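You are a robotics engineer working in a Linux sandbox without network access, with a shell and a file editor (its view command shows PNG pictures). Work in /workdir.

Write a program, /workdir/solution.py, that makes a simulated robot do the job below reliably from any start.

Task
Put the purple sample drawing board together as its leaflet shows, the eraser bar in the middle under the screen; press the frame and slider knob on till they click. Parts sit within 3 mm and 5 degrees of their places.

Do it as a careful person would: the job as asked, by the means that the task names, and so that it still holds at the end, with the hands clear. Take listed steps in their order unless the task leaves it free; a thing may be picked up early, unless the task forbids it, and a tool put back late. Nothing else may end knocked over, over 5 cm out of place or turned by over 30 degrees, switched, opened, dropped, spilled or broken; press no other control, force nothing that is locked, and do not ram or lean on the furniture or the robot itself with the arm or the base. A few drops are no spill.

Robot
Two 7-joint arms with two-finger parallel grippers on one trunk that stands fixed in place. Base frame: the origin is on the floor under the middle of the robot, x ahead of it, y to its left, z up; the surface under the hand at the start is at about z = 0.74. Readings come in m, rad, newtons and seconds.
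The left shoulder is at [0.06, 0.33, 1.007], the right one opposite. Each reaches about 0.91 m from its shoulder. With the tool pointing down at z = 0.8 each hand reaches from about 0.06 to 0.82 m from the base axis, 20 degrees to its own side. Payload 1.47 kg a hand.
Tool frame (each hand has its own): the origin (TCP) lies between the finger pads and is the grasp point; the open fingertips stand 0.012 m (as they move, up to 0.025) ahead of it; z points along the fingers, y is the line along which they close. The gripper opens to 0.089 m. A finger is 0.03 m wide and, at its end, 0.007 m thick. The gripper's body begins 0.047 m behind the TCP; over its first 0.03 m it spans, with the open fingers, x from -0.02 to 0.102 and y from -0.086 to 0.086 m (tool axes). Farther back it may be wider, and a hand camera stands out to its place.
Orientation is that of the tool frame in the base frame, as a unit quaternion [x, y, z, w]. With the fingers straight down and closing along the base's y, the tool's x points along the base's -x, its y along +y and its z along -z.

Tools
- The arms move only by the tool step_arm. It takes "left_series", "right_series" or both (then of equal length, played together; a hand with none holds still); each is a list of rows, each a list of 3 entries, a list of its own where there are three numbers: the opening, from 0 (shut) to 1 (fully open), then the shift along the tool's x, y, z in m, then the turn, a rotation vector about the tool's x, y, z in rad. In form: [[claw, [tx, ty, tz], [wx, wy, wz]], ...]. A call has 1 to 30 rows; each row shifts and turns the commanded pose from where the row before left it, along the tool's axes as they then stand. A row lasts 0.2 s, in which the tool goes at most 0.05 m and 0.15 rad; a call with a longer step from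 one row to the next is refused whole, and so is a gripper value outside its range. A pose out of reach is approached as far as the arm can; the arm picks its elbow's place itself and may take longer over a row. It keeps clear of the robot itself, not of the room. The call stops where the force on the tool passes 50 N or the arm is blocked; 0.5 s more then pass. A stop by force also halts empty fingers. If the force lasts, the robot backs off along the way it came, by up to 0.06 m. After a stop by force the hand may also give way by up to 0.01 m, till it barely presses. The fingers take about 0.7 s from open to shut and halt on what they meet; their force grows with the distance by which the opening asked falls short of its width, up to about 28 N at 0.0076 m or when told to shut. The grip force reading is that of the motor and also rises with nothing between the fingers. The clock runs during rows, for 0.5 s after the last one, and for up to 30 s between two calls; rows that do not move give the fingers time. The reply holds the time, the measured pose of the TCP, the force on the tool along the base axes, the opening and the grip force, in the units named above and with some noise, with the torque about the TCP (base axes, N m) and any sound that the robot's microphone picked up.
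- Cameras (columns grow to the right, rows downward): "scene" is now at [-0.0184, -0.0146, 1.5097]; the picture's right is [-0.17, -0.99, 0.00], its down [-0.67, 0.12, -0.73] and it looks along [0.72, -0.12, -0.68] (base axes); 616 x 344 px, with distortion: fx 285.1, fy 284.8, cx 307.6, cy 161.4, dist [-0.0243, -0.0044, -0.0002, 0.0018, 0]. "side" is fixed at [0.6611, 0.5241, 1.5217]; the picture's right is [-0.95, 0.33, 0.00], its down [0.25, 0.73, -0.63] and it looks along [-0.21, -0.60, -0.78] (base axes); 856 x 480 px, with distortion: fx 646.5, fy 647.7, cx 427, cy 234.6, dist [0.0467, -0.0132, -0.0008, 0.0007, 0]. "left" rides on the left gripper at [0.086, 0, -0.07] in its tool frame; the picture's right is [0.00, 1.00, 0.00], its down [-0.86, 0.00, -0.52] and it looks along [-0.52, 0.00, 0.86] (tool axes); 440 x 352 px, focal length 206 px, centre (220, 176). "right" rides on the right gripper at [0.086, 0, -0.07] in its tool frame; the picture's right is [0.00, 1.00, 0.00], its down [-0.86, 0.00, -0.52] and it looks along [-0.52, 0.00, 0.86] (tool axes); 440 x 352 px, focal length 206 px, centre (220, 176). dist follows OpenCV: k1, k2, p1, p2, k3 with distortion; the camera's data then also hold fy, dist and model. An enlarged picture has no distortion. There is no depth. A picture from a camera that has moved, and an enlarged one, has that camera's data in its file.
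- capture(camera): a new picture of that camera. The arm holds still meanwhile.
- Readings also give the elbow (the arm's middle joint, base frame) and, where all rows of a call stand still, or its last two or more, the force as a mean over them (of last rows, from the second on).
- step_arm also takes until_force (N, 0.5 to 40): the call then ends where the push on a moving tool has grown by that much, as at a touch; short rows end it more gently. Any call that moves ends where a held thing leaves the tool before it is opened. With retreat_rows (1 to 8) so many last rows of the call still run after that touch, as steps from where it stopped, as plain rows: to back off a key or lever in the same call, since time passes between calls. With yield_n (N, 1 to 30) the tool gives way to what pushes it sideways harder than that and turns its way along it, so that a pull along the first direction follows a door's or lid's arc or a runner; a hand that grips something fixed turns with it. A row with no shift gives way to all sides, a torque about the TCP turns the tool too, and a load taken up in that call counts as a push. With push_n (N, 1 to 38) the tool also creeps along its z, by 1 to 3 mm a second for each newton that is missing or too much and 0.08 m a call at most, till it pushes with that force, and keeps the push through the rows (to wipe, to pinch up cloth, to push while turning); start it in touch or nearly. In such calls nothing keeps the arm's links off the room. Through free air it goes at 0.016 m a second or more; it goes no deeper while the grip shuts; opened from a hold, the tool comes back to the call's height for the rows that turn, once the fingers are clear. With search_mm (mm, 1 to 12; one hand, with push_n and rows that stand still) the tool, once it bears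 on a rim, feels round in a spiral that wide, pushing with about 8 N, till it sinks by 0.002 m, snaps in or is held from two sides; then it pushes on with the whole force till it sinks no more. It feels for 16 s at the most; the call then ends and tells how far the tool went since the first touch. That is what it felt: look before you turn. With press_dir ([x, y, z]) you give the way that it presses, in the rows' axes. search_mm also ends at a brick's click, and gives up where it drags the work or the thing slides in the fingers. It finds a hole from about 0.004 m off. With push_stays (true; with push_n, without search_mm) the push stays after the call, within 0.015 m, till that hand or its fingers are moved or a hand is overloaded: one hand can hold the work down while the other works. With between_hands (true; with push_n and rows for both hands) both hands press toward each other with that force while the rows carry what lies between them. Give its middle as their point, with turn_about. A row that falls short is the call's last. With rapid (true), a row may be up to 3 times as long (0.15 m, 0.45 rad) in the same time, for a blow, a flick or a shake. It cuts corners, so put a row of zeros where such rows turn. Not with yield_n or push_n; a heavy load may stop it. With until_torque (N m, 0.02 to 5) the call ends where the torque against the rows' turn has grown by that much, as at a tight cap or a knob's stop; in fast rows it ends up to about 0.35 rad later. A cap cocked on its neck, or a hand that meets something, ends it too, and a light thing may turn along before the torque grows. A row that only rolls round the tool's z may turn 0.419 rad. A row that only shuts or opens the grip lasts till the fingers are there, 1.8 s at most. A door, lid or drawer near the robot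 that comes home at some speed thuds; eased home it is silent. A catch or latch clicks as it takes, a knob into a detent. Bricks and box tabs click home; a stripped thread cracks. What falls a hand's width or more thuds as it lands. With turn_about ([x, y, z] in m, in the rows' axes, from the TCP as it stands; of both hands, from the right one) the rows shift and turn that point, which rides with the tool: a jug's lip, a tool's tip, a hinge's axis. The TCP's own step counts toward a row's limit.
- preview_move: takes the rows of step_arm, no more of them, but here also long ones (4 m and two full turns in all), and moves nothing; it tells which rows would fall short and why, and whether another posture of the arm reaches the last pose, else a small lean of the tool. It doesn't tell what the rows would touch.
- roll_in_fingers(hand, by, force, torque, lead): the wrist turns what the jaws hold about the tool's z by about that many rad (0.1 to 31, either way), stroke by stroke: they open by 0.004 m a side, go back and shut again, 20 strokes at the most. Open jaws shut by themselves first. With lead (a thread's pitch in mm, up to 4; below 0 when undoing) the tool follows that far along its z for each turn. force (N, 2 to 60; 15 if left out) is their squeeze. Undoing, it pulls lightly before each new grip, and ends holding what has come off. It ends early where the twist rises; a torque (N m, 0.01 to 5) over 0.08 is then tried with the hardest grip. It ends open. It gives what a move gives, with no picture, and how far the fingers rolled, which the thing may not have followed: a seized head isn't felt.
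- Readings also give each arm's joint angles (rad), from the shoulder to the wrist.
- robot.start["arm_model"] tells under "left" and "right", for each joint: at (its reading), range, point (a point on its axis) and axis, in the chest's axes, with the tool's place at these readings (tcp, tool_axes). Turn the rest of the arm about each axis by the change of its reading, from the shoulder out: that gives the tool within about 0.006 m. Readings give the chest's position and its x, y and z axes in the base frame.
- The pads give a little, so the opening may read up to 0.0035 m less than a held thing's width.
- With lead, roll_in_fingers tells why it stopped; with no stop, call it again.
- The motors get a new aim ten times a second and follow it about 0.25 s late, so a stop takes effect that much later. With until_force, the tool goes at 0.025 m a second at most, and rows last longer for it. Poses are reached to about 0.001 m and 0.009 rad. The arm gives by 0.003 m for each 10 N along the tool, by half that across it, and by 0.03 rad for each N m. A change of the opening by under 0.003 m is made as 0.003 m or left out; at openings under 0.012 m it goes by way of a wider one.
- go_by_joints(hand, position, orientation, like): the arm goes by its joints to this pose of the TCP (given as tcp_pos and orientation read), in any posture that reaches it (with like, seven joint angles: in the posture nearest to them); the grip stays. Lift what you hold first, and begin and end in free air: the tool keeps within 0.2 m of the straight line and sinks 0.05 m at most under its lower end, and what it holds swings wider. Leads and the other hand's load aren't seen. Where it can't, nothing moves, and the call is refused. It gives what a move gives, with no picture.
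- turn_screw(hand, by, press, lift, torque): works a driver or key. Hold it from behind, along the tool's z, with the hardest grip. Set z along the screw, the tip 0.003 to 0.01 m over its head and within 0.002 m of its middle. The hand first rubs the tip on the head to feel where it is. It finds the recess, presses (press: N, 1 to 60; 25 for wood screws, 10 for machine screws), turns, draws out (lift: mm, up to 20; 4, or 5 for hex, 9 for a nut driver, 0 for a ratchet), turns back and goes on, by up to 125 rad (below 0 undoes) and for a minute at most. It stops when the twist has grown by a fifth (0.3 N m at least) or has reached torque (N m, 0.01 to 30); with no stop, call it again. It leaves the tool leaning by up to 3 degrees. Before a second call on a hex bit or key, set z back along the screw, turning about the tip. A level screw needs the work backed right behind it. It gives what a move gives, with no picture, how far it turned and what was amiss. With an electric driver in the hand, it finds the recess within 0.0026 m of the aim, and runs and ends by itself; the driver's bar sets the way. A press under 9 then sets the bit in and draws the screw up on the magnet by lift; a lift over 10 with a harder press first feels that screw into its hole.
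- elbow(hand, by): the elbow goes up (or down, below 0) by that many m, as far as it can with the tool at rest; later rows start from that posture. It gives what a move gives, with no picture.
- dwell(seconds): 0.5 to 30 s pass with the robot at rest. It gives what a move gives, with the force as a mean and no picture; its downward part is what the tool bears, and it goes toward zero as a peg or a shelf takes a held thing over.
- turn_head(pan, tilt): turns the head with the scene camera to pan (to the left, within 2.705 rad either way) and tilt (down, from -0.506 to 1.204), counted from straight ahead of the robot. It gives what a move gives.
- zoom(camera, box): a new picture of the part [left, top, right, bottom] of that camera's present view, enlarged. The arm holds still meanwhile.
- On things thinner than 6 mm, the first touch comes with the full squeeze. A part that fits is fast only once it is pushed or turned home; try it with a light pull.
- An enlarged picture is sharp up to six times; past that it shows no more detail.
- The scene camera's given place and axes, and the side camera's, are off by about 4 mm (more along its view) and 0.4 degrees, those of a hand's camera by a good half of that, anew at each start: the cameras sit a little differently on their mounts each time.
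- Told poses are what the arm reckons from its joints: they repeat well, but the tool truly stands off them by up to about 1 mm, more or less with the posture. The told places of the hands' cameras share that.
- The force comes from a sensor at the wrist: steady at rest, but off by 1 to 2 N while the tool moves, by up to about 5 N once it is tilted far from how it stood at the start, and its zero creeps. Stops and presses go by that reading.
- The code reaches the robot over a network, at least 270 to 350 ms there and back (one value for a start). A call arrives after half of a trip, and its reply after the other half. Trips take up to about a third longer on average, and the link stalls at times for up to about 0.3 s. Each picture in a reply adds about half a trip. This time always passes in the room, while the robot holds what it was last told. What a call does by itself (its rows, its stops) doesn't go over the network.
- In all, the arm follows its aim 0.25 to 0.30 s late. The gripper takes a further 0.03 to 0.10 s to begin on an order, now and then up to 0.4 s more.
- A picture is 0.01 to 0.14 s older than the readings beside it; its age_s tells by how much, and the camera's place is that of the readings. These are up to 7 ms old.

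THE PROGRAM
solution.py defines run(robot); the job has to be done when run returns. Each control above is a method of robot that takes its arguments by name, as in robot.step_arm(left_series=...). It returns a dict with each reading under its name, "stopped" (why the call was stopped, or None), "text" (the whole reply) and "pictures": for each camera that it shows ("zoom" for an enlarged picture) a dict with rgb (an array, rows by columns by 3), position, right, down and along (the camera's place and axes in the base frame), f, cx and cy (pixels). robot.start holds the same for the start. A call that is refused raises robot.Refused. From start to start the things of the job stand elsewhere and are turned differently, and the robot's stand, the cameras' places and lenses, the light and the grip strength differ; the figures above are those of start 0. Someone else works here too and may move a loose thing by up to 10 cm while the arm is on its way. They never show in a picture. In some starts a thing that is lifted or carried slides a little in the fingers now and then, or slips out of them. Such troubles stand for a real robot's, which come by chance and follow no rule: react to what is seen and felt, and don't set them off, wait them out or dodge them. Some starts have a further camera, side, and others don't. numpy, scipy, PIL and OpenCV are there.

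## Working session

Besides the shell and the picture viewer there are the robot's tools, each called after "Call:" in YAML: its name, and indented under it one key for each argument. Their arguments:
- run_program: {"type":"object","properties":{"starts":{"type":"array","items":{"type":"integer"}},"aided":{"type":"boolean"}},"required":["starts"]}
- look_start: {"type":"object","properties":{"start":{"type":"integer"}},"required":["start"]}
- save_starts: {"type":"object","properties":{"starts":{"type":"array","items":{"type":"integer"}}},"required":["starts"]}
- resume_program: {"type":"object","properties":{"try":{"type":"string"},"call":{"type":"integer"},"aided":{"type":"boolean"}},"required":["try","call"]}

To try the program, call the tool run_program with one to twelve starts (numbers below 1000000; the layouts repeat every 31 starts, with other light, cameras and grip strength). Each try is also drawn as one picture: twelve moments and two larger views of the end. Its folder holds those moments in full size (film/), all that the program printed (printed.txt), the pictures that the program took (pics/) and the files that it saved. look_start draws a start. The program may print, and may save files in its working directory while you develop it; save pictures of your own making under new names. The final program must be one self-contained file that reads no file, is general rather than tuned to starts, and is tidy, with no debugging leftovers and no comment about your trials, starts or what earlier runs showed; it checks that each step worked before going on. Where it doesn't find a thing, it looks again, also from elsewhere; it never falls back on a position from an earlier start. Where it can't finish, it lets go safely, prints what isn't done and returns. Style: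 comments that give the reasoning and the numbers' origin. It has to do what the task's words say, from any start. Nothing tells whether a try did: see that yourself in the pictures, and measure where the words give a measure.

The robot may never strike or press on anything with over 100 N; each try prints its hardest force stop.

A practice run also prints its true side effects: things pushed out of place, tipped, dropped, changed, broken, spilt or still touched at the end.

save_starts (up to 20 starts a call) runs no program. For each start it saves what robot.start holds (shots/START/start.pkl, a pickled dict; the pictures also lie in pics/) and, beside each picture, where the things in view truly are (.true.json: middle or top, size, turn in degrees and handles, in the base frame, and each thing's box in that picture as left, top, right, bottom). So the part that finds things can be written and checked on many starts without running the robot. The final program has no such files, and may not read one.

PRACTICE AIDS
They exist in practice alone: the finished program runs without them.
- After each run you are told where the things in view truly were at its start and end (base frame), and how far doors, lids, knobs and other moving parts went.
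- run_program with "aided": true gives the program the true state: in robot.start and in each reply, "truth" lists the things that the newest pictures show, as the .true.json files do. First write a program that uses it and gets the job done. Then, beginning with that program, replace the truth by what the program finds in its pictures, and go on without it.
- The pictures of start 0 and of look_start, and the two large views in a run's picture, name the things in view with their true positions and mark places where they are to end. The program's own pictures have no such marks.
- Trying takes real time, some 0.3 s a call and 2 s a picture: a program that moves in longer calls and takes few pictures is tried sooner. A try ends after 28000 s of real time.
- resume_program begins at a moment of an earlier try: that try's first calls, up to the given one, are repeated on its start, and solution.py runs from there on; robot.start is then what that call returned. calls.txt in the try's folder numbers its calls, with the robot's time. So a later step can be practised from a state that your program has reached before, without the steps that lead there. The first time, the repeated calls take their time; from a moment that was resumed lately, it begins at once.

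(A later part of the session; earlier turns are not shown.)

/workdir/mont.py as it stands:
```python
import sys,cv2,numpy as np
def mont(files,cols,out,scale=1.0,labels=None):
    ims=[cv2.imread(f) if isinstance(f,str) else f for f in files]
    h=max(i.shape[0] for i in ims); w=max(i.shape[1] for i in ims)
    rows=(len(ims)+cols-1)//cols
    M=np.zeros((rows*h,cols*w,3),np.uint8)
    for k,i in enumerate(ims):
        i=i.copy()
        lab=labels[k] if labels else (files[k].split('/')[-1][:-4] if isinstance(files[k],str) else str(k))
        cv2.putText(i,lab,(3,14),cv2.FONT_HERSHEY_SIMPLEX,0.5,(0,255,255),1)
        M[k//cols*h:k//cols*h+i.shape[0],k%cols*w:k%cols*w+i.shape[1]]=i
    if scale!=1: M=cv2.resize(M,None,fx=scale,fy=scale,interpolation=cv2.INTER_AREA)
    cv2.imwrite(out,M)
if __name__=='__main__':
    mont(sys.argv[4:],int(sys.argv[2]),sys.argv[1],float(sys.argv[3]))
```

View /workdir/tmp/m.png

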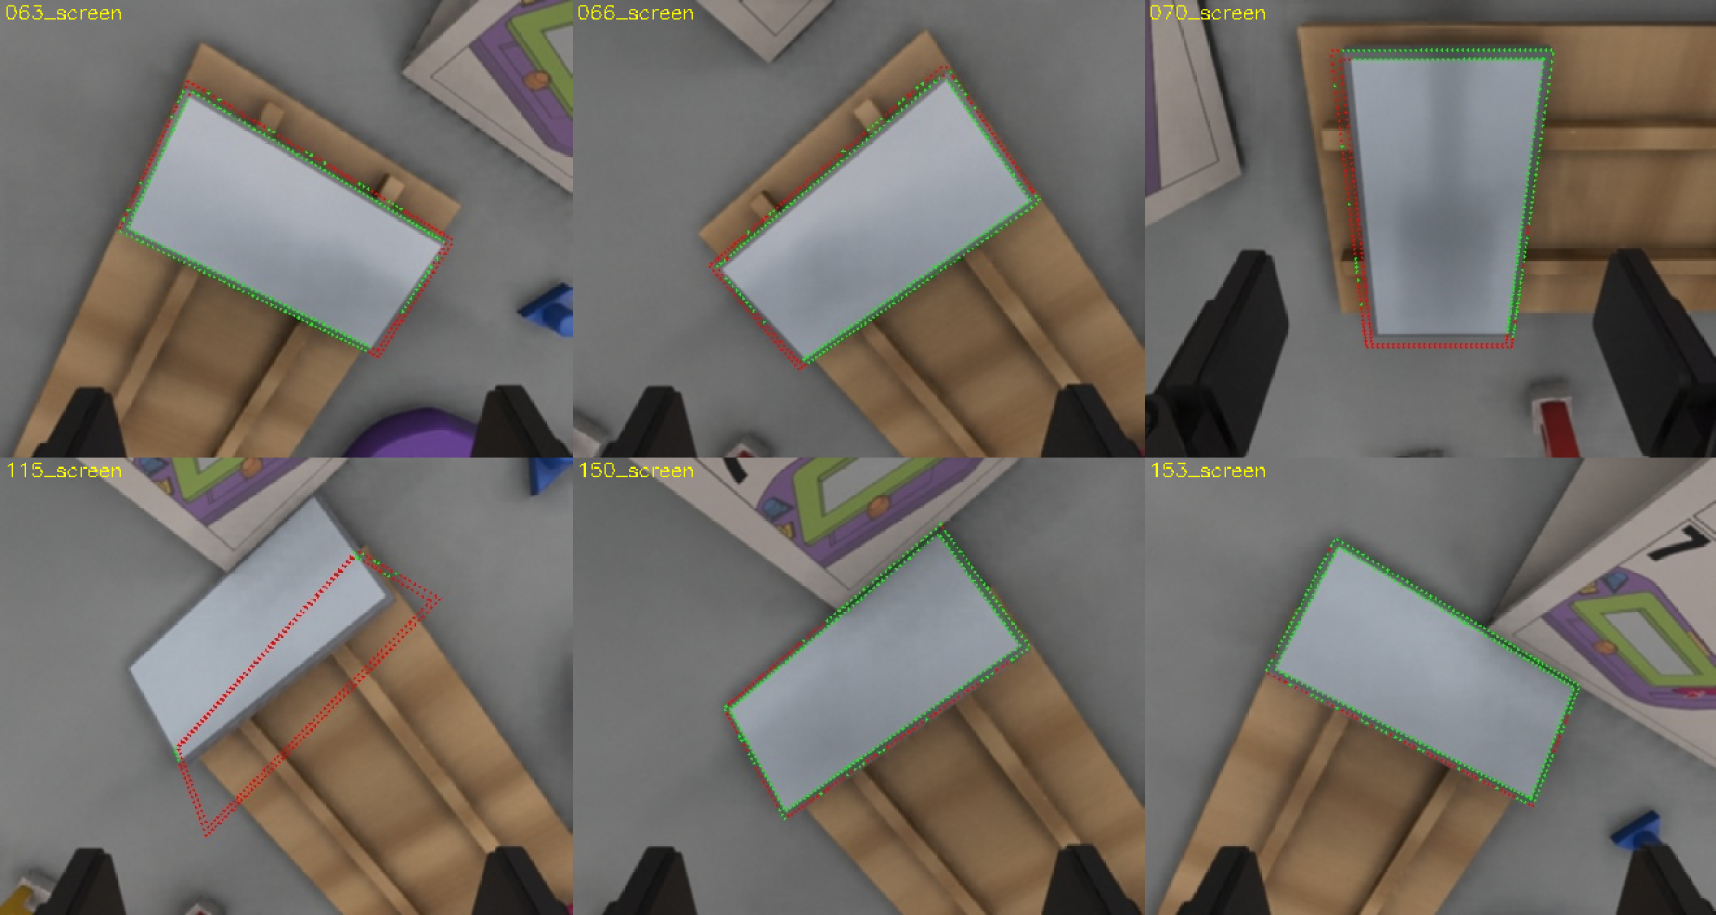

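```bash
cd /workdir; awk -F'[][]' '$2>=150 && $2<=275' runs/024_start49/log.txt | grep -v settle | cut -c1-250 | head -70
```

```text
[153]     fit 151 square stamp [0.9] 240 d [ 0.04  0.14  0.16  0.01 -0.02  0.09] z 0.2 tilt 0.0
[154]     l {'until_force': 4} F [0.1, -0.2, 0.0] gap 0.0216 z 0.7754 
[157] insert square stamp  t=236
[162]     fit 162 square stamp [0.96] 48 d [-0.31 -0.4  -0.07  0.06 -0.02 -0.33] z 33.5 tilt 0.1
[162]     fit 162 case [0.82 0.84 0.83] 277 d [ 0.56 -0.52  0.26  0.    0.   -0.54] z 0.4 tilt 0.0
[162] align: 1.14 11.56
[164]     l {'until_force': 4} F [-0.1, -0.2, 0.0] gap 0.0124 z 0.7973 
[166]     fit 166 square stamp [0.92] 48 d [-0.07 -0.1  -0.01  0.03 -0.   -0.16] z 22.0 tilt 0.1
[166]     fit 166 case [0.83 0.79 0.8 ] 262 d [ 0.24  0.07  0.02 -0.    0.    0.  ] z 0.0 tilt 0.0
[166] align: 0.58 0.03
[174]     l {'until_force': 4} F [-0.1, 0.0, 0.3] gap 0.0124 z 0.7948 stopped in row 5 (left hand): touch; the commanded pose now lies on the row's line, as far along as the tool got
[174] down: missing 6.2
[177] TROUBLE insert it is not in the fingers as it was
[177]     fit 177 square stamp [0.23 0.38 0.18 0.13 0.16 0.11 0.44 0.31 0.13 0.12 0.19] 36 d [-0.    0.28  0.46 -1.53 -0.09 -0.  ] z 23.0 tilt 1.5
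[177] recover t=260
[177] set_down left  t=260
[181]     l {'until_force': 4} F [-0.2, 0.1, 0.1] gap 0.0124 z 0.7749 stopped in row 9 (left hand): touch; the commanded pose now lies on the row's line, as far along as the tool got
[185] survey t=272
[193]   sighted {'cas': (551, 66, 10, 0), 'era': (550, 54, 16, 0), 'scr': (551, 74, 15, 0), 'tri': (455, 106, 23, 0), 'squ': (390, 149, 10, 0), 'rou': (822, 367, 10, 0), 'fra': (597, -165, 7, 0), 'kno': (691, 217, 7, 0), 'sty': (557, 354, 21, 0)}
[193] install square stamp t=279
[193] locate left square stamp t=279
[199]     fit 196 square stamp [0.98 0.99 0.98 0.98 0.99 0.99 0.73 0.99] 343 d [-0.86 -0.33  0.04 -0.01 -0.    0.87] z 0.0 tilt 0.0
[199] aside 102.64 above -12.98
[199]   plan left hold 0 pitch 0 roll 0 cost 0.0 staged False tilt after 0
[199] grasp square stamp  t=293
[203]     fit 202 square stamp [0.82] 241 d [-0.16  0.06  0.27  0.02 -0.05 -0.19] z 0.3 tilt 0.1
[204]     l {'until_force': 4} F [0.0, 0.0, 0.1] gap 0.0216 z 0.776 
[207] insert square stamp  t=306
[212]     fit 212 square stamp [0.96] 48 d [-0.14 -0.15 -0.02  0.04 -0.02 -0.05] z 33.6 tilt 0.1
[212]     fit 212 case [0.89] 276 d [ 0.23  0.02  0.22 -0.    0.   -0.  ] z 0.2 tilt 0.0
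[212] align: 0.38 11.35
[214]     l {'until_force': 4} F [-0.1, 0.0, 0.1] gap 0.0124 z 0.7987 
[216]     fit 216 square stamp [0.85] 48 d [-0.05 -0.18 -0.03  0.05 -0.01  0.07] z 22.9 tilt 0.1
[216]     fit 216 case [0.86 0.83 0.84] 264 d [ 0.04 -0.17 -0.09 -0.01  0.   -0.03] z 0.2 tilt 0.0
[216] align: 0.62 0.82
[223]     l {'until_force': 4} F [-0.1, 0.1, 0.0] gap 0.0124 z 0.7896 
[223] down: missing 0.5
[227] locate left square stamp t=332
[233]     fit 230 case [0.86 0.86 0.86] 638 d [-0.71 -0.29  0.11 -0.01 -0.    0.06] z 0.3 tilt 0.0
[233]     fit 230 square stamp [0.97 0.97 0.96 0.96 0.94 0.96 0.94 0.97 0.97] 201 d [-0.58 -0.77 -0.01 -0.66  1.19 -0.18] z 13.1 tilt 1.4
[233] aside 0.52 above -0.11
[233] install round stamp t=340
[233] locate left round stamp t=340
[240]     fit 237 round stamp [0.94 0.94 0.94 0.81 0.84 0.89 0.89 0.94] 315 d [ 1.32  2.04  0.42 -0.12 -0.24  0.18] z 0.3 tilt 0.3
[240] aside 497.00 above -13.26
[240]   plan left hold 0 pitch 24 roll 0 cost 2.2 staged False tilt after 0
[240] grasp round stamp  t=352
[245]     fit 244 round stamp [0.96] 195 d [ 0.17  0.1  -0.14 -0.   -0.03  0.08] z -0.1 tilt 0.0
[246]     l {'until_force': 4} F [-0.7, -0.3, 0.3] gap 0.0216 z 0.7781 
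[250] TROUBLE grasp the fingers did not close on it
[250] recover t=372
[253] survey t=377
[261]   sighted {'cas': (550, 66, 10, 0), 'era': (550, 53, 17, 0), 'scr': (551, 74, 15, 0), 'tri': (454, 105, 23, 0), 'squ': (455, 73, 24, 0), 'rou': (912, 403, 10, 0), 'fra': (597, -165, 7, 0), 'kno': (691, 216, 7, 0), 'sty': (557, 354, 21, 0)}
[261] install round stamp t=384
[261] locate left round stamp t=384
[268]     fit 264 round stamp [0.95 0.95 0.95 0.94 0.94 0.95 0.94 0.94] 320 d [ 2.19  2.46 -0.16 -0.19  0.48  0.14] z -0.3 tilt 0.5
[268] aside 590.69 above -13.32
[268]   plan left hold 0 pitch -24 roll 0 cost inf staged False tilt after 0
[268] grasp round stamp  t=399
[268] TROUBLE grasp no grip reaches it
[268] recover t=399
[268] survey t=399
```

```bash
cd /workdir; sed -n 243,253p runs/024_start49/calls.txt; ls runs/024_start49/film; python3 t_held.py runs/024_start49/held/{162,166,177}.pkl runs/024_start61/held/1[56]*.pkl runs/024_start50/held/39*.pkl; ls runs/024_start61/held runs/024_start50/held
```

```text
243 361.3 s dwell
244 361.6 s zoom
245 362.9 s step_arm
246 367.9 s step_arm
247 369.0 s step_arm
248 370.0 s step_arm
249 371.1 s step_arm
250 372.3 s step_arm
251 373.5 s step_arm
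252 375.0 s step_arm
253 376.6 s step_arm
00_0s.png
01_22s.png
02_66s.png
03_92s.png
04_116s.png
05_164s.png
06_204s.png
07_280s.png
08_351s.png
09_411s.png
10_495s.png
11_524s.png
runs/024_start50/held:
072.pkl
076.pkl
109.pkl
113.pkl
189.pkl
193.pkl
283.pkl
287.pkl
345.pkl
349.pkl
393.pkl
430.pkl
480.pkl
484.pkl
572.pkl
576.pkl
638.pkl
642.pkl
708.pkl
712.pkl

runs/024_start61/held:
048.pkl
052.pkl
084.pkl
088.pkl
123.pkl
127.pkl
164.pkl
199.pkl
203.pkl
240.pkl
275.pkl
279.pkl
314.pkl
347.pkl
```

View /workdir/tmp/m.png

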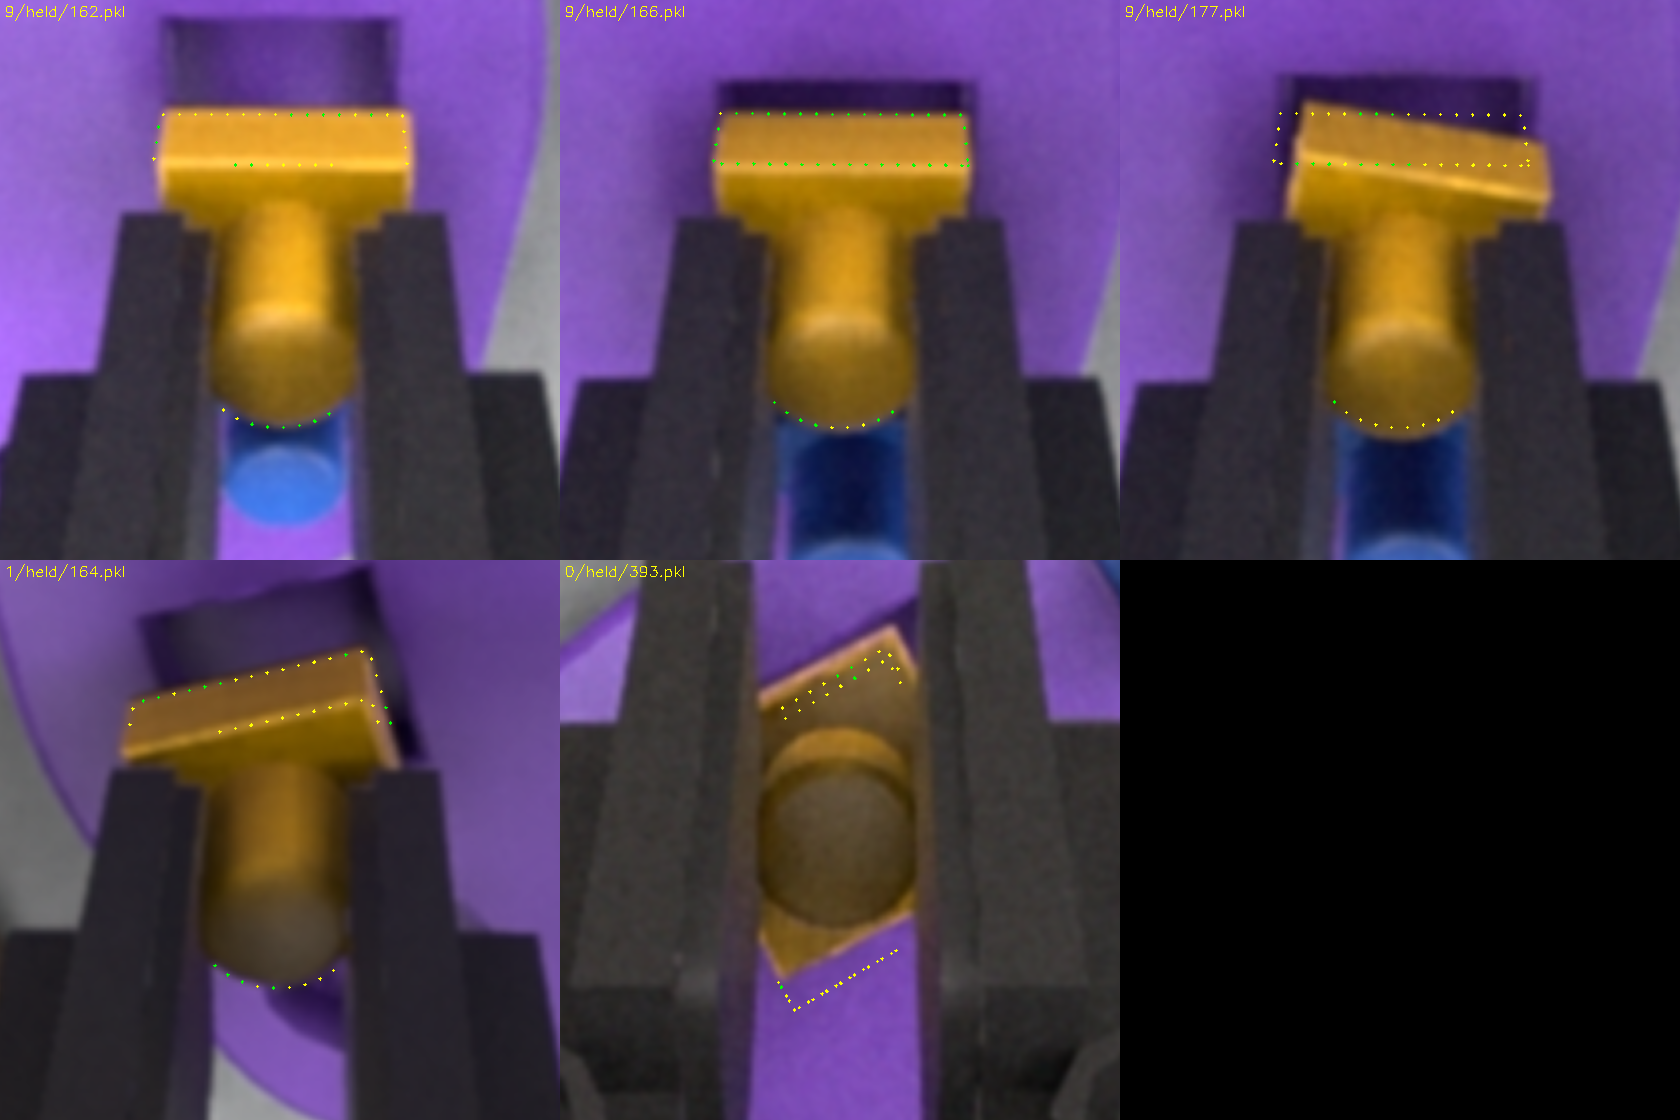

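```bash
cd /workdir; awk -F'[][]' '($2>=140 && $2<=156) || ($2>=215 && $2<=228) || ($2>=278 && $2<=310)|| ($2>=505 && $2<=516) || ($2>=716 && $2<=750)' runs/024_start50/log.txt | grep -v settle | cut -c1-230 | sed 's/; the commanded pose now lies.*//' | head -90; python3 mont.py tmp/m.png 4 1.0 runs/024_start50/ov/{283,287,303,306,430,588,591}_case.jpg runs/024_start50/ov/{816,819,832,835}_knob.jpg runs/024_start50/ov/879_case.jpg
```

```text
[144]     fit 141 screen [0.91] 390 d [-0.88 -0.44  0.64 -0.15  0.02 -0.05] z 10.7 tilt 0.2
[145]     l {'until_force': 4} F [0.1, 0.1, 0.2] gap 0.0668 z 0.7768 
[148] insert screen  t=255
[153] TROUBLE go the left arm fell short by 30 mm
[153] recover t=262
[153] set_down left  t=262
[217]     fit 214 triangle stamp [0.97 0.9  0.89 0.92 0.78 0.92 0.91 0.91] 257 d [ 2.53 -1.21 -5.42  0.29  0.78 -0.45] z -5.4 tilt 0.8
[217] aside 355.82 above -19.31
[217]   plan right hold 0 pitch 24 roll 0 cost 2.6 staged False tilt after 0
[217] grasp triangle stamp  t=361
[224]     fit 223 triangle stamp [0.65] 149 d [-1.06  0.16  0.01  0.06 -0.03  0.26] z -6.0 tilt 0.1
[225]     r {'until_force': 4} F [-0.4, 0.0, 1.5] gap 0.0216 z 0.7768 stopped in row 8 (right hand): touch
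[225] TROUBLE grasp the fingers met something on the way down
[225] recover t=378
[228] survey t=383
[278] insert triangle stamp  t=465
[283]     fit 283 triangle stamp [0.19 0.13 0.39 0.53 0.6  0.3  0.43 0.71 0.62 0.67 0.63] 49 d [ 0.72 -0.59 -2.17  2.17  2.24  0.42] z 28.6 tilt 3.0
[283]     fit 283 case [0.21 0.65 0.66] 142 d [-0.1  -3.05 -0.14  0.    0.   -0.26] z 0.1 tilt 0.0
[283] align: 3.68 2.84
[285]     l {'until_force': 4} F [0.2, 0.2, 0.0] gap 0.012 z 0.8095 
[287]     fit 287 triangle stamp [0.66 0.67 0.43 0.34 0.39 0.24 0.68 0.67 0.46 0.37 0.36] 47 d [ 0.    0.06  0.11 -0.43  0.28  0.06] z 23.0 tilt 0.7
[287]     fit 287 case [0.74 0.73 0.73] 119 d [ 0.18  0.12 -0.09  0.    0.   -0.03] z -0.0 tilt 0.0
[287] align: 0.71 0.96
[295]     l {'until_force': 4} F [-0.1, 0.3, 0.0] gap 0.012 z 0.7997 
[295] down: missing 0.2
[299] locate left triangle stamp t=493
[306] TROUBLE refit_case the case is not where it was
[306]     fit 303 case [0.32 0.38 0.38] 731 d [-0.72  0.78 -0.27  0.    0.   -0.47] z -0.3 tilt 0.0
[306] recover t=503
[306] survey t=503
[505]     fit 501 round stamp [1.   1.   0.91 0.91 0.94 0.93 0.94 1.  ] 246 d [ 2.55 -1.31 -6.48  0.23  0.22  0.23] z -6.5 tilt 0.3
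[505] aside 268.66 above -19.61
[505]   plan left hold 0 pitch 24 roll 0 cost 2.6 staged False tilt after 0
[505] grasp round stamp  t=814
[511]     fit 508 round stamp [0.98] 217 d [ 0.88  1.09  0.35 -0.01  0.03 -0.05] z -6.4 tilt 0.0
[512]     l {'until_force': 4} F [0.1, -0.3, 0.0] gap 0.0216 z 0.7731 
[514] TROUBLE grasp the fingers did not close on it
[514] recover t=828
[716]     r {'until_force': 4} F [0.2, -1.1, 3.1] gap 0.0208 z 0.7955 
[716] down: missing 1.1
[720] locate right knob t=1133
[727]     fit 723 case [0.99] 274 d [-0.3   0.41  0.    0.    0.   -0.01] z 0.1 tilt 0.0
[727]     fit 723 knob [0.94 0.94 0.93 0.93 0.94 0.93 0.94 0.92 0.92] 215 d [ -0.29   0.08   1.68  -1.31  -0.49 -75.98] z 23.5 tilt 1.3
[727] aside 0.13 above 1.62
[727] press_home knob t=1142
[727]   plan left hold 0 pitch 0 roll 0 cost 0.7 staged False tilt after 0
[733]     l {'until_force': 4} F [0.3, -0.5, 0.6] gap 0.0 z 0.7992 
[735] locate right knob t=1162
[746]     fit 742 case [0.99] 275 d [-0.09  0.03  0.09  0.   -0.   -0.  ] z 0.2 tilt 0.0
[746]     fit 742 knob [0.94 0.94 0.93 0.93 0.93 0.94 0.94 0.94 0.93] 215 d [-0.13  0.01  0.25 -0.27  0.2   1.55] z 23.7 tilt 0.3
[746] aside 0.12 above 1.71
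[746] press_home knob t=1185
[746]   plan left hold 0 pitch 0 roll 0 cost 0.7 staged False tilt after 0[ WARN:0@0.030] global loadsave.cpp:275 findDecoder imread_('runs/024_start50/ov/816_knob.jpg'): can't open/read file: check file path/integrity
[ WARN:0@0.030] global loadsave.cpp:275 findDecoder imread_('runs/024_start50/ov/819_knob.jpg'): can't open/read file: check file path/integrity
[ WARN:0@0.030] global loadsave.cpp:275 findDecoder imread_('runs/024_start50/ov/832_knob.jpg'): can't open/read file: check file path/integrity
[ WARN:0@0.030] global loadsave.cpp:275 findDecoder imread_('runs/024_start50/ov/835_knob.jpg'): can't open/read file: check file path/integrity
Traceback (most recent call last):
  File "/workdir/mont.py", line 15, in <module>
    mont(sys.argv[4:],int(sys.argv[2]),sys.argv[1],float(sys.argv[3]))
    ~~~~^^^^^^^^^^^^^^^^^^^^^^^^^^^^^^^^^^^^^^^^^^^^^^^^^^^^^^^^^^^^^^
  File "/workdir/mont.py", line 4, in mont
    h=max(i.shape[0] for i in ims); w=max(i.shape[1] for i in ims)
  File "/workdir/mont.py", line 4, in <genexpr>
    h=max(i.shape[0] for i in ims); w=max(i.shape[1] for i in ims)
          ^^^^^^^
AttributeError: 'NoneType' object has no attribute 'shape'
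```

```bash
cd /workdir; for d in runs/024_* runs/020_*; do echo $d; grep -h mounts $d/log.txt | cut -c1-160; grep -A3 measure_case $d/log.txt | grep "fit .* case" | head -4 | cut -c1-150; grep -E "fit .* (triangle|square|round|knob|frame)" $d/log.txt | awk '{for(i=1;i<=NF;i++) if($i=="z" && $(i+1)<5) printf "%s ", $(i+1)} END{print ""}'; done
```

```text
runs/024_start32
[154] mounts [array([-1.85, -0.24, -7.59, -0.3 , -1.76,  0.45]), None] real 225
[17]     fit 11 case [0.94 0.47] 1715 d [ 1.22  2.66 -0.01 -0.    0.    0.19] z -0.0 tilt 0.0

runs/024_start36
[517] mounts [array([0.69, 0.55, 1.82, 4.  , 3.71, 1.61]), array([-0.05,  2.55, -0.83,  0.16,  0.56, -0.6 ])] real 633
[19]     fit 13 case [0.94 0.48] 1766 d [ 0.26 -1.86 -0.    0.    0.   -0.36] z -0.0 tilt 0.0
[38]     fit 32 case [0.92 0.46] 1784 d [-0.03 -0.37  0.    0.    0.    0.3 ] z 0.0 tilt 0.0
[202]     fit 196 case [0.94 0.48] 1778 d [ 0.96 -1.37 -0.07  0.    0.   -0.39] z -0.1 tilt 0.0
-0.2 -0.6 -0.0 0.4 0.3 -0.0 -0.0 -1.1 -0.2 -0.0 -0.3 -0.2 -0.1 -0.5 -0.0 
runs/024_start49
[331] mounts [array([ 2.09,  0.8 , -4.31,  1.66,  0.93,  0.15]), None] real 416
[17]     fit 11 case [0.92 0.45] 1630 d [ 5.08 -0.98 -0.01  0.    0.    0.03] z -0.0 tilt 0.0
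1.3 0.3 0.4 0.2 0.0 0.3 0.3 -0.1 -0.3 -0.1 0.0 -0.1 -0.1 
runs/024_start50
[881] mounts [array([ 1.04,  0.76,  1.19, -1.56,  4.85,  1.43]), array([-2.67,  0.98, -3.58,  0.28,  0.57,  0.48])] real 969
[17]     fit 11 case [0.87 0.44] 1750 d [ 2.11  1.04 -0.01  0.    0.   -0.12] z -0.0 tilt 0.0
[27]     fit 21 case [0.88 0.45] 1759 d [ 2.87 -0.4   0.    0.   -0.   -0.24] z 0.0 tilt 0.0
[325]     fit 319 case [0.87 0.44] 1726 d [ 3.64 -0.92  0.02  0.    0.    0.3 ] z 0.0 tilt 0.0
[457]     fit 451 case [0.87 0.42] 1707 d [ 3.61 -1.16  0.02  0.    0.    0.  ] z 0.0 tilt 0.0
-5.4 -6.0 -5.4 -6.2 -5.4 -6.2 -7.8 -7.7 -6.2 -6.5 0.5 0.1 -6.5 -6.4 -6.6 -6.5 -7.0 -7.0 -0.1 0.1 -0.0 0.2 
runs/024_start53
[528] mounts [array([-1.11, -0.25, -4.19,  0.84, -3.05, -0.89]), array([ 0.13, -0.38,  0.95,  0.71, -0.3 ,  0.55])] real 664
[18]     fit 12 case [0.93 0.45] 1733 d [ 4.94  1.89 -0.01 -0.   -0.   -0.39] z -0.0 tilt 0.0
[140]     fit 133 case [0.91 0.46] 1744 d [ 4.13 -0.55  0.   -0.   -0.   -0.23] z 0.0 tilt 0.0
0.7 0.2 -1.0 -0.3 -0.3 -0.4 -0.4 -0.2 -0.4 0.1 
runs/024_start57
[427] mounts [array([-1.4 , -0.87,  3.08,  1.71,  2.32,  1.7 ]), array([-2.07, -1.85,  3.28,  0.85,  1.74,  0.03])] real 537
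[17]     fit 11 case [0.94 0.47] 1799 d [ 0.49 -0.45  0.01  0.    0.   -0.52] z 0.0 tilt 0.0
[27]     fit 21 case [0.92 0.45] 1801 d [1.51 0.84 0.01 0.   0.   0.15] z 0.0 tilt 0.0
-0.1 0.3 0.2 -0.2 -0.2 -0.4 -0.1 -0.4 0.0 0.1 
runs/024_start59
[438] mounts [array([ 0.96,  0.6 ,  0.46, -1.61, -0.42,  0.01]), array([-0.38,  0.87,  3.19,  1.49,  1.31, -0.13])] real 538
[18]     fit 11 case [0.93 0.47] 1798 d [ 0.52  1.29  0.   -0.    0.   -0.31] z 0.0 tilt 0.0
[209]     fit 203 case [0.94 0.49] 1726 d [ 0.81 -1.21  0.    0.    0.    0.17] z 0.0 tilt 0.0
1.4 0.4 0.0 -0.2 -0.6 -0.1 -0.4 -0.5 -0.1 -0.0 -0.3 0.1 
runs/024_start61
[356] mounts [array([-2.7 ,  1.59, -1.81, -1.35, -3.11, -0.22]), array([ 3.42,  2.7 , -2.11, -1.12, -1.75, -1.61])] real 438
[17]     fit 11 case [0.93 0.47] 1782 d [ 1.3  -3.33 -0.01 -0.    0.    0.3 ] z -0.0 tilt 0.0
[28]     fit 22 case [0.93 0.46] 1763 d [ 2.32  3.3  -0.   -0.    0.    0.  ] z -0.0 tilt 0.0
1.6 0.3 -0.0 0.0 0.6 0.0 0.3 -0.1 0.7 0.1 0.8 -0.1 0.6 0.1 
runs/020_start0
[358] mounts [array([ 0.25, -2.29, -1.02,  0.77,  0.11,  0.61]), array([-0.22,  1.26, -1.56,  1.85,  0.45, -0.67])] real 530
[15]     fit 10 case [0.93 0.48] 1789 d [ 0.59 -2.04 -0.    0.    0.   -0.83] z -0.0 tilt 0.0
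[27]     fit 23 case [0.92 0.46] 1777 d [ 1.59  0.04  0.   -0.    0.    0.  ] z 0.0 tilt 0.0
1.6 0.4 0.6 0.1 -0.3 -0.1 -0.3 0.2 0.3 0.6 
runs/020_start12
[366] mounts [array([ 0.61,  0.45,  2.21,  2.85, -0.93, -0.22]), array([ 0.51,  1.74, -3.35,  0.55, -0.6 , -0.29])] real 563
[14]     fit 10 case [0.94 0.46] 1642 d [ 1.94  0.81 -0.01 -0.   -0.    0.37] z -0.0 tilt 0.0
[22]     fit 18 case [0.95 0.46] 1774 d [ 2.89  2.52  0.    0.    0.   -0.19] z 0.0 tilt 0.0
1.1 0.0 -0.0 -0.0 -0.0 -0.1 -0.4 -0.2 -0.4 -0.1 -0.0 -0.2 
runs/020_start25
[392] mounts [array([ 0.51, -2.26, -3.78, -1.06, -1.08, -0.81]), array([-2.57,  0.48, -1.8 , -1.97, -2.98, -0.42])] real 591
[14]     fit 10 case [0.94 0.47] 1671 d [ 2.27 -0.89 -0.   -0.   -0.   -0.45] z -0.0 tilt 0.0
[21]     fit 17 case [0.9  0.42] 1683 d [ 4.35 -1.14 -0.   -0.   -0.   -0.01] z -0.0 tilt 0.0
1.9 -0.1 -0.0 -0.0 -0.6 -0.1 -0.0 -0.2 -0.4 -0.1 -0.3 0.2 
```

```bash
cd /workdir; awk -F'[][]' '($2>=800 && $2<=850) || ($2>=125 && $2<=147)' runs/024_start50/log.txt | grep -v settle | cut -c1-250 | sed 's/; the commanded pose now lies.*//' | head -50; echo; awk -F'[][]' '($2>=109 && $2<=176)' runs/024_start36/log.txt | grep -v settle | cut -c1-250 | sed 's/; the commanded pose now lies.*//'; grep -h -A3 "press_home knob" runs/02[04]*/log.txt | grep until | cut -c1-90;  python3 mont.py tmp/m.png 4 1.0 runs/024_start50/ov/{283,287,303,306,430,588,591,879}_case.jpg runs/024_start36/ov/175_case.jpg
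```

```text
[128]     fit 125 case [0.97] 995 d [-0.25  0.53  0.11  0.   -0.01 -0.04] z 0.0 tilt 0.0
[128]     fit 125 eraser bar [0.93 0.93 0.67 0.92 0.67 0.93 0.67 0.92 0.92] 484 d [-0.47  0.04 -0.44  0.1   0.23  0.18] z 4.7 tilt 0.3
[128] aside 0.66 above -0.58
[128] install screen t=219
[128] locate left screen t=219
[136]     fit 133 screen [0.53 0.98 0.98 0.98 0.98 0.98 0.98 0.98] 687 d [ 4.3  -1.65 -5.94  0.23  0.16 -0.4 ] z 10.0 tilt 0.2
[136] aside 393.69 above -1.99
[136]   plan left hold 0 pitch 8 roll 0 cost 5.7 staged False tilt after 0
[136] grasp screen  t=236
[144]     fit 141 screen [0.91] 390 d [-0.88 -0.44  0.64 -0.15  0.02 -0.05] z 10.7 tilt 0.2
[145]     l {'until_force': 4} F [0.1, 0.1, 0.2] gap 0.0668 z 0.7768 
[803]     l {'until_force': 4} F [-0.2, -0.7, 2.7] gap 0.0 z 0.7986 
[805] TROUBLE install it does not sit
[805] recover t=1323
[805] survey t=1323
[813]   sighted {'cas': (682, -11, 10, 0), 'era': (683, 1, 17, 0), 'scr': (682, -18, 15, 0), 'tri': (775, -43, 23, 0), 'squ': (778, -11, 23, 0), 'rou': (779, 23, 23, 0), 'fra': (682, -19, 20, 0), 'kno': (700, 41, 12, 0), 'sty': (594, 296, 27, 13)}
[813] install knob t=1330
[813] locate left eraser bar t=1330
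[819]     fit 816 case [0.12 0.66 0.66] 456 d [ 1.69 -3.76 -0.98 -0.01 -0.   -0.44] z -0.8 tilt 0.0
[819] TROUBLE locate it is not where it seemed to be
[819]     fit 816 eraser bar [0.33 0.12 0.16 0.09 0.13 0.13 0.18 0.22 0.49 0.5  0.42 0.33 0.38 0.49 0.31 0.29 0.26 0.17 0.17 0.24 0.18 0.21] 98 d [-7.41  0.9   0.45  1.22 -0.7  -1.56] z 4.7 tilt 1.4
[819] recover t=1344
[819] survey t=1344
[826]   sighted {'cas': (684, -14, 9, 0), 'era': (684, -2, 16, 0), 'scr': (684, -22, 14, 0), 'tri': (777, -47, 22, 0), 'squ': (780, -15, 22, 0), 'rou': (781, 19, 22, 0), 'fra': (684, -22, 19, 0), 'kno': (700, 41, 12, 0), 'sty': (594, 296, 28, 13)}
[826] install knob t=1352
[826] locate right eraser bar t=1352
[835]     fit 832 case [0.27 0.95] 532 d [-1.99  3.7   0.98  0.   -0.    0.43] z 0.2 tilt 0.0
[835] TROUBLE locate it is not where it seemed to be
[835]     fit 832 eraser bar [0.34 0.14 0.09 0.13 0.15 0.11 0.2  0.25 0.34 0.32 0.28 0.28 0.33 0.23 0.15 0.19 0.16 0.11 0.13 0.09 0.1  0.16] 86 d [-0.27 -0.18 -0.27 -0.27 -0.25 -0.4 ] z 5.0 tilt 0.4
[835] recover t=1372
[835] survey t=1372
[843]   sighted {'cas': (682, -11, 10, 0), 'era': (682, 0, 17, 0), 'scr': (682, -18, 15, 0), 'tri': (775, -43, 23, 0), 'squ': (778, -11, 23, 0), 'rou': (779, 23, 23, 0), 'fra': (682, -19, 20, 0), 'kno': (700, 41, 12, 0), 'sty': (599, 298, 21, 0)}
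[843] install knob t=1381
[843] locate left eraser bar t=1381
[849]     fit 846 case [0.12 0.65 0.65] 450 d [ 2.01 -4.12 -0.94 -0.01 -0.   -0.46] z -0.8 tilt 0.0
[849] TROUBLE locate it is not where it seemed to be
[849]     fit 846 eraser bar [0.3  0.15 0.16 0.14 0.16 0.16 0.16 0.29 0.48 0.39 0.39 0.28 0.3  0.4  0.31 0.29 0.31 0.2  0.21 0.17 0.26 0.22] 105 d [-7.83  0.94  0.64  0.57 -0.36 -1.7 ] z 4.9 tilt 0.7
[849] recover t=1395
[849] survey t=1395

[109]     fit 106 case [0.92] 1333 d [ 0.42 -0.5  -0.14  0.01  0.01  0.15] z -0.0 tilt 0.0
[109]     fit 106 screen [0.99 0.98 0.96 0.97 0.98 0.99 0.9  0.87 0.96] 642 d [ 0.25 -0.14 -0.4   0.07 -0.01  0.27] z 11.7 tilt 0.1
[109] aside 0.52 above -0.25
[109] install triangle stamp t=181
[109] locate left triangle stamp t=181
[117]     fit 113 triangle stamp [0.88 0.87 0.84 0.88 0.88 0.88 0.89 0.8 ] 313 d [-0.42  0.12 -0.08  3.98 -0.09  1.07] z -0.2 tilt 3.9
[117] aside 126.10 above -13.00
[117]   plan right hold 0 pitch 8 roll 0 cost 1.3 staged False tilt after 0
[117] grasp triangle stamp  t=194
[124] TROUBLE go the right arm fell short by 34 mm
[124] recover t=212
[124] survey t=212
[131]   sighted {'cas': (607, -90, 9, 0), 'era': (594, -90, 16, 0), 'scr': (615, -89, 15, 0), 'tri': (735, -68, 10, 0), 'squ': (665, 65, 10, 0), 'rou': (830, 192, 10, 0), 'fra': (615, -363, 8, 1), 'kno': (751, -229, 7, 0), 'sty': (551, 159, 31, 15)}
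[131] install triangle stamp t=218
[131] locate right triangle stamp t=218
[137]     fit 134 triangle stamp [0.92 0.91 0.91 0.91 0.91 0.92 0.91 0.91] 305 d [-0.95 -0.64 -0.54  0.32 -0.01  0.77] z -0.6 tilt 0.3
[137] aside 125.95 above -13.03
[137]   plan right hold 0 pitch 8 roll 0 cost 0.9 staged False tilt after 0
[137] grasp triangle stamp  t=233
[141] TROUBLE grasp it is no longer where it was
[141]     fit 141 triangle stamp [0.] 225 d [ 0.04 -0.12  0.    0.    0.   -0.01] z -0.0 tilt 0.0
[141] recover t=239
[141] survey t=239
[149]   sighted {'cas': (607, -90, 9, 0), 'era': (594, -90, 16, 0), 'scr': (615, -89, 15, 0), 'tri': (723, 19, 10, 0), 'squ': (665, 64, 10, 0), 'rou': (830, 192, 10, 0), 'fra': (615, -363, 8, 1), 'kno': (751, -229, 7, 0), 'sty': (559, 161, 21, 0)}
[149] install triangle stamp t=248
[149] locate left triangle stamp t=248
[155]     fit 152 triangle stamp [0.96 0.97 0.49 0.98 0.97 0.97 0.97 0.97] 328 d [ 0.47 -1.26  0.46  0.22 -0.18  0.33] z 0.4 tilt 0.3
[155] aside 88.63 above -12.97
[155]   plan left hold 0 pitch 8 roll 0 cost 1.4 staged False tilt after 0
[155] grasp triangle stamp  t=264
[162]     fit 159 triangle stamp [0.96] 230 d [ 0.27 -0.55  0.29 -0.05  0.   -0.05] z 0.3 tilt 0.0
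[163]     l {'until_force': 4} F [0.1, -0.1, 0.0] gap 0.0216 z 0.7781 
[167] insert triangle stamp  t=282
[171]     fit 171 triangle stamp [0.85] 41 d [-0.09 -0.01  0.02  0.02 -0.01  0.01] z 30.2 tilt 0.3
[171]     fit 171 case [0.72 0.82 0.81] 181 d [-0.51 -0.18 -0.09  0.   -0.01  0.13] z -0.1 tilt 0.0
[171] align: 0.47 8.35
[173]     l {'until_force': 4} F [-0.2, -0.3, 0.2] gap 0.0123 z 0.7985 
[175] TROUBLE refit_case the case is not where it was
[175]     fit 175 triangle stamp [0.85] 41 d [ 0.13 -0.01  0.    0.01 -0.   -0.06] z 21.8 tilt 0.3
[175]     fit 175 case [0.47 0.49 0.47] 150 d [ 0.38 -0.43  0.03  0.   -0.   -0.09] z -0.1 tilt 0.0
[175] recover t=291
[175] set_down left  t=291
[288]     r {'until_force': 4} F [-0.3, -0.1, -0.1] gap 0.0 z 0.8019 stopped in row 5 (rig
[302]     r {'until_force': 4} F [0.3, -0.1, 0.0] gap 0.0 z 0.8022 stopped in row 6 (right
[308]     l {'until_force': 4} F [-0.3, 0.4, 0.5] gap 0.0 z 0.8023 stopped in row 6 (left 
[435]     r {'until_force': 4} F [-0.1, 0.3, 1.2] gap 0.0 z 0.8017 stopped in row 6 (right
[733]     l {'until_force': 4} F [0.3, -0.5, 0.6] gap 0.0 z 0.7992 
[751]     l {'until_force': 4} F [0.0, -0.7, 0.7] gap 0.0 z 0.7987 
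[769]     l {'until_force': 4} F [0.2, -0.8, 0.8] gap 0.0 z 0.7985 
[786]     l {'until_force': 4} F [0.1, -1.1, 1.8] gap 0.0 z 0.7984 
[803]     l {'until_force': 4} F [-0.2, -0.7, 2.7] gap 0.0 z 0.7986 
[424]     r {'until_force': 4} F [0.2, -0.2, 0.2] gap 0.0 z 0.8025 stopped in row 6 (right
[341]     r {'until_force': 4} F [-0.4, 0.7, 0.6] gap 0.0 z 0.8041 stopped in row 6 (right
[363]     l {'until_force': 4} F [0.6, 0.6, 0.8] gap 0.0 z 0.8019 stopped in row 6 (left h
```

View /workdir/tmp/m.png

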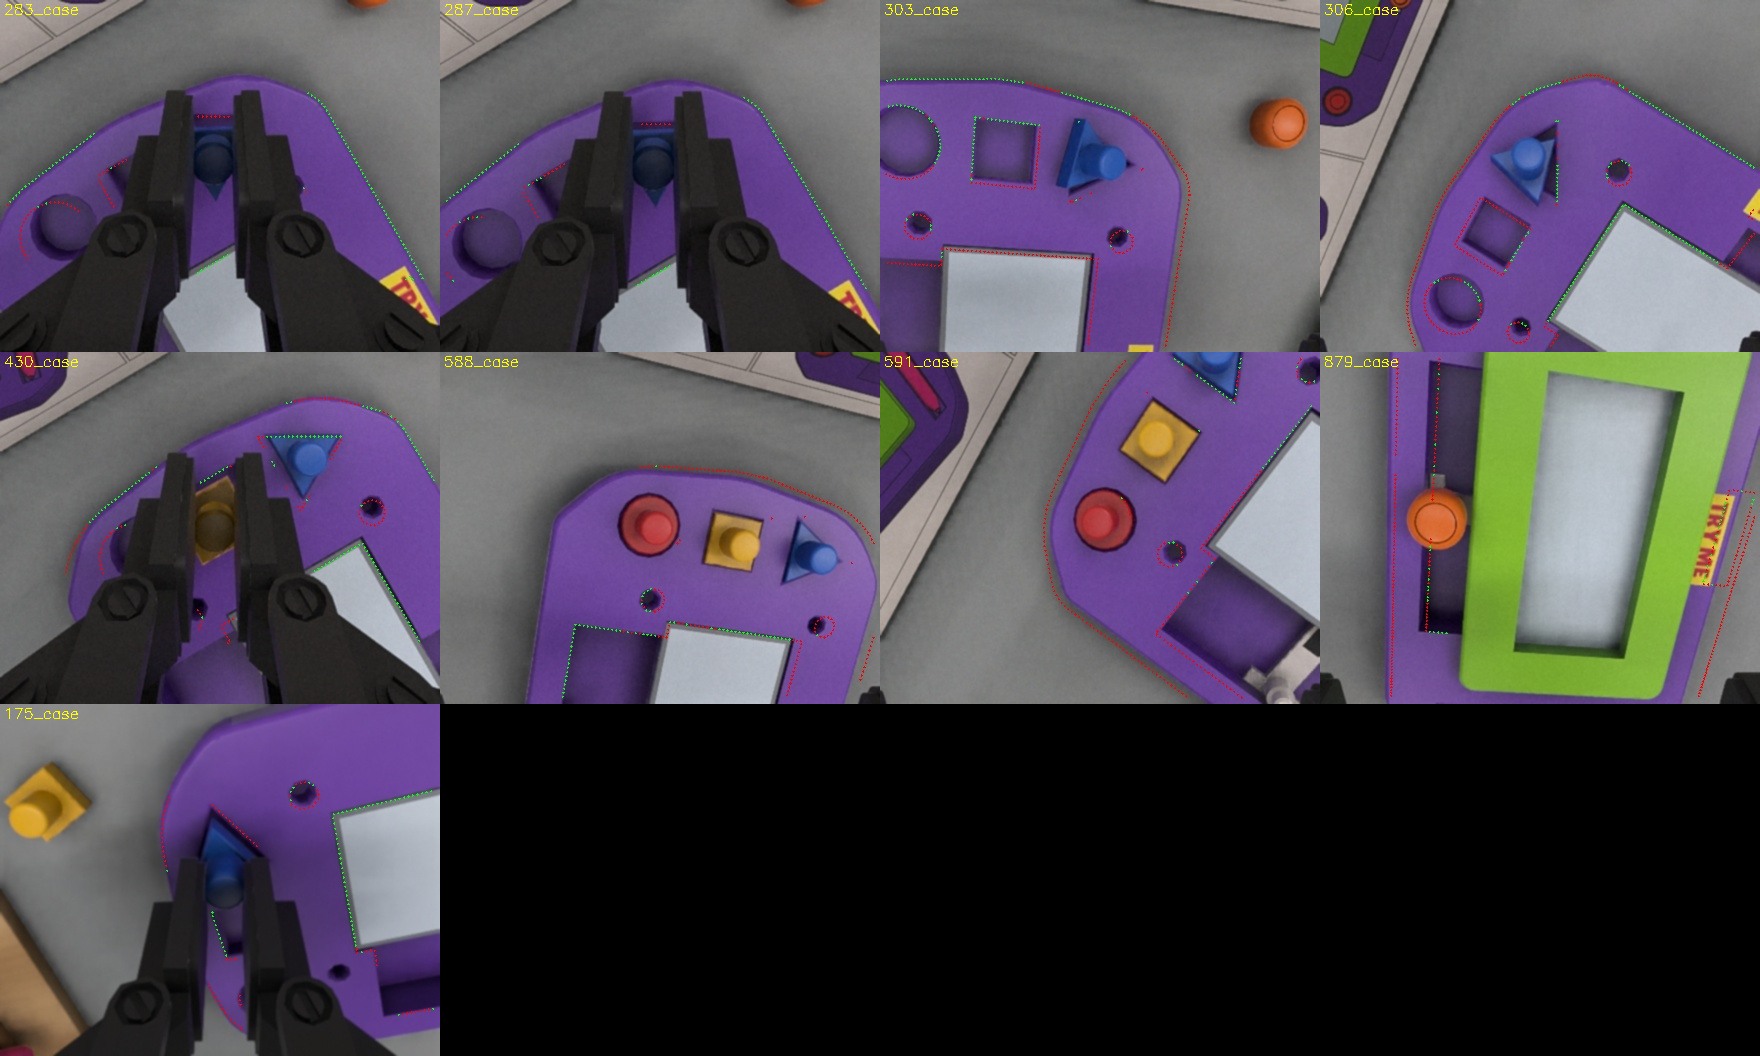

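```bash
cd /workdir; head -24 runs/024_start50/log.txt | cut -c1-200; ls runs/024_start50/pics | head -40 | tr '\n' ' '; cat runs/024_start50/pics/$(ls runs/024_start50/pics | grep json | sed -n 12p); python3 mont.py tmp/m.png 3 1.3 runs/024_start50/ov/0{11,14,17,21,24,27}_case.jpg
```

```text
[0] recover t=0
[0] survey t=0
[8]   sighted {'cas': (691, -16, 9, 0), 'era': (584, 165, 11, 0), 'scr': (769, 280, 19, 0), 'tri': (462, 91, 11, 0), 'squ': (711, 163, 10, 0), 'rou': (527, 89, 10, 0), 'fra': (654, -206, 8, 0), 'kno':
[8] measure_case right t=13
[17]     fit 11 case [0.87 0.44] 1750 d [ 2.11  1.04 -0.01  0.    0.   -0.12] z -0.0 tilt 0.0
[17]   sighted {'cas': (682, -10, 9, 0), 'era': (575, 171, 11, 0), 'scr': (760, 286, 19, 0), 'tri': (453, 96, 11, 0), 'squ': (702, 169, 10, 0), 'rou': (517, 95, 10, 0), 'fra': (645, -201, 8, 0), 'kno'
[17] install eraser bar t=33
[17] locate left eraser bar t=33
[17] measure_case left t=33
[27]     fit 21 case [0.88 0.45] 1759 d [ 2.87 -0.4   0.    0.   -0.   -0.24] z 0.0 tilt 0.0
[33]     fit 30 eraser bar [0.73 0.63 0.93 0.93 0.62 0.93 0.63 0.91] 512 d [ 5.7  -1.08 -0.96 -0.45 -0.09 -0.12] z -1.0 tilt 0.4
[33] aside 256.32 above -5.30
[33]   plan right hold 1 pitch 16 roll 0 cost 2.2 staged False tilt after 0
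[33] grasp eraser bar  t=64
[39] TROUBLE grasp it is no longer where it was
[39]     fit 39 eraser bar [0.] 302 d [0. 0. 0. 0. 0. 0.] z -0.1 tilt 0.0
[39] recover t=79
[39] survey t=79
[47]   sighted {'cas': (685, -12, 10, 0), 'era': (621, 135, 11, 0), 'scr': (760, 286, 19, 0), 'tri': (453, 96, 11, 0), 'squ': (702, 169, 10, 0), 'rou': (517, 95, 10, 0), 'fra': (645, -201, 8, 0), 'kno
[47] install eraser bar t=89
[47] locate left eraser bar t=89
[53]     fit 50 eraser bar [0.72 0.64 0.91 0.64 0.92 0.91 0.64 0.9 ] 514 d [ 4.99 -1.74 -0.37 -0.21 -0.17 -0.3 ] z -0.4 tilt 0.3
[53] aside 203.63 above -5.26
[53]   plan right hold 1 pitch 16 roll 0 cost 2.2 staged False tilt after 0
000_left.json 000_left.png 000_right.json 000_right.png 000_scene.json 000_scene.png 000_side.json 000_side.png 006_scene.json 006_scene.png 007_zoom.json 007_zoom.png 008_zoom.json 008_zoom.png 009_zoom.json 009_zoom.png 010_zoom.json 010_zoom.png 014_zoom.json 014_zoom.png 018_zoom.json 018_zoom.png 021_zoom.json 021_zoom.png 027_zoom.json 027_zoom.png 030_zoom.json 030_zoom.png 034_zoom.json 034_zoom.png 038_zoom.json 038_zoom.png 041_zoom.json 041_zoom.png 050_zoom.json 050_zoom.png 056_scene.json 056_scene.png 057_zoom.json 057_zoom.png {"position": [0.6776, 0.0523, 0.977], "right": [0.961, -0.2423, 0.1332], "down": [-0.2761, -0.8666, 0.4155], "along": [0.0147, -0.4361, -0.8998], "f": 294.8, "cx": 220.7, "cy": 222.7, "age_s": 0.044}
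```

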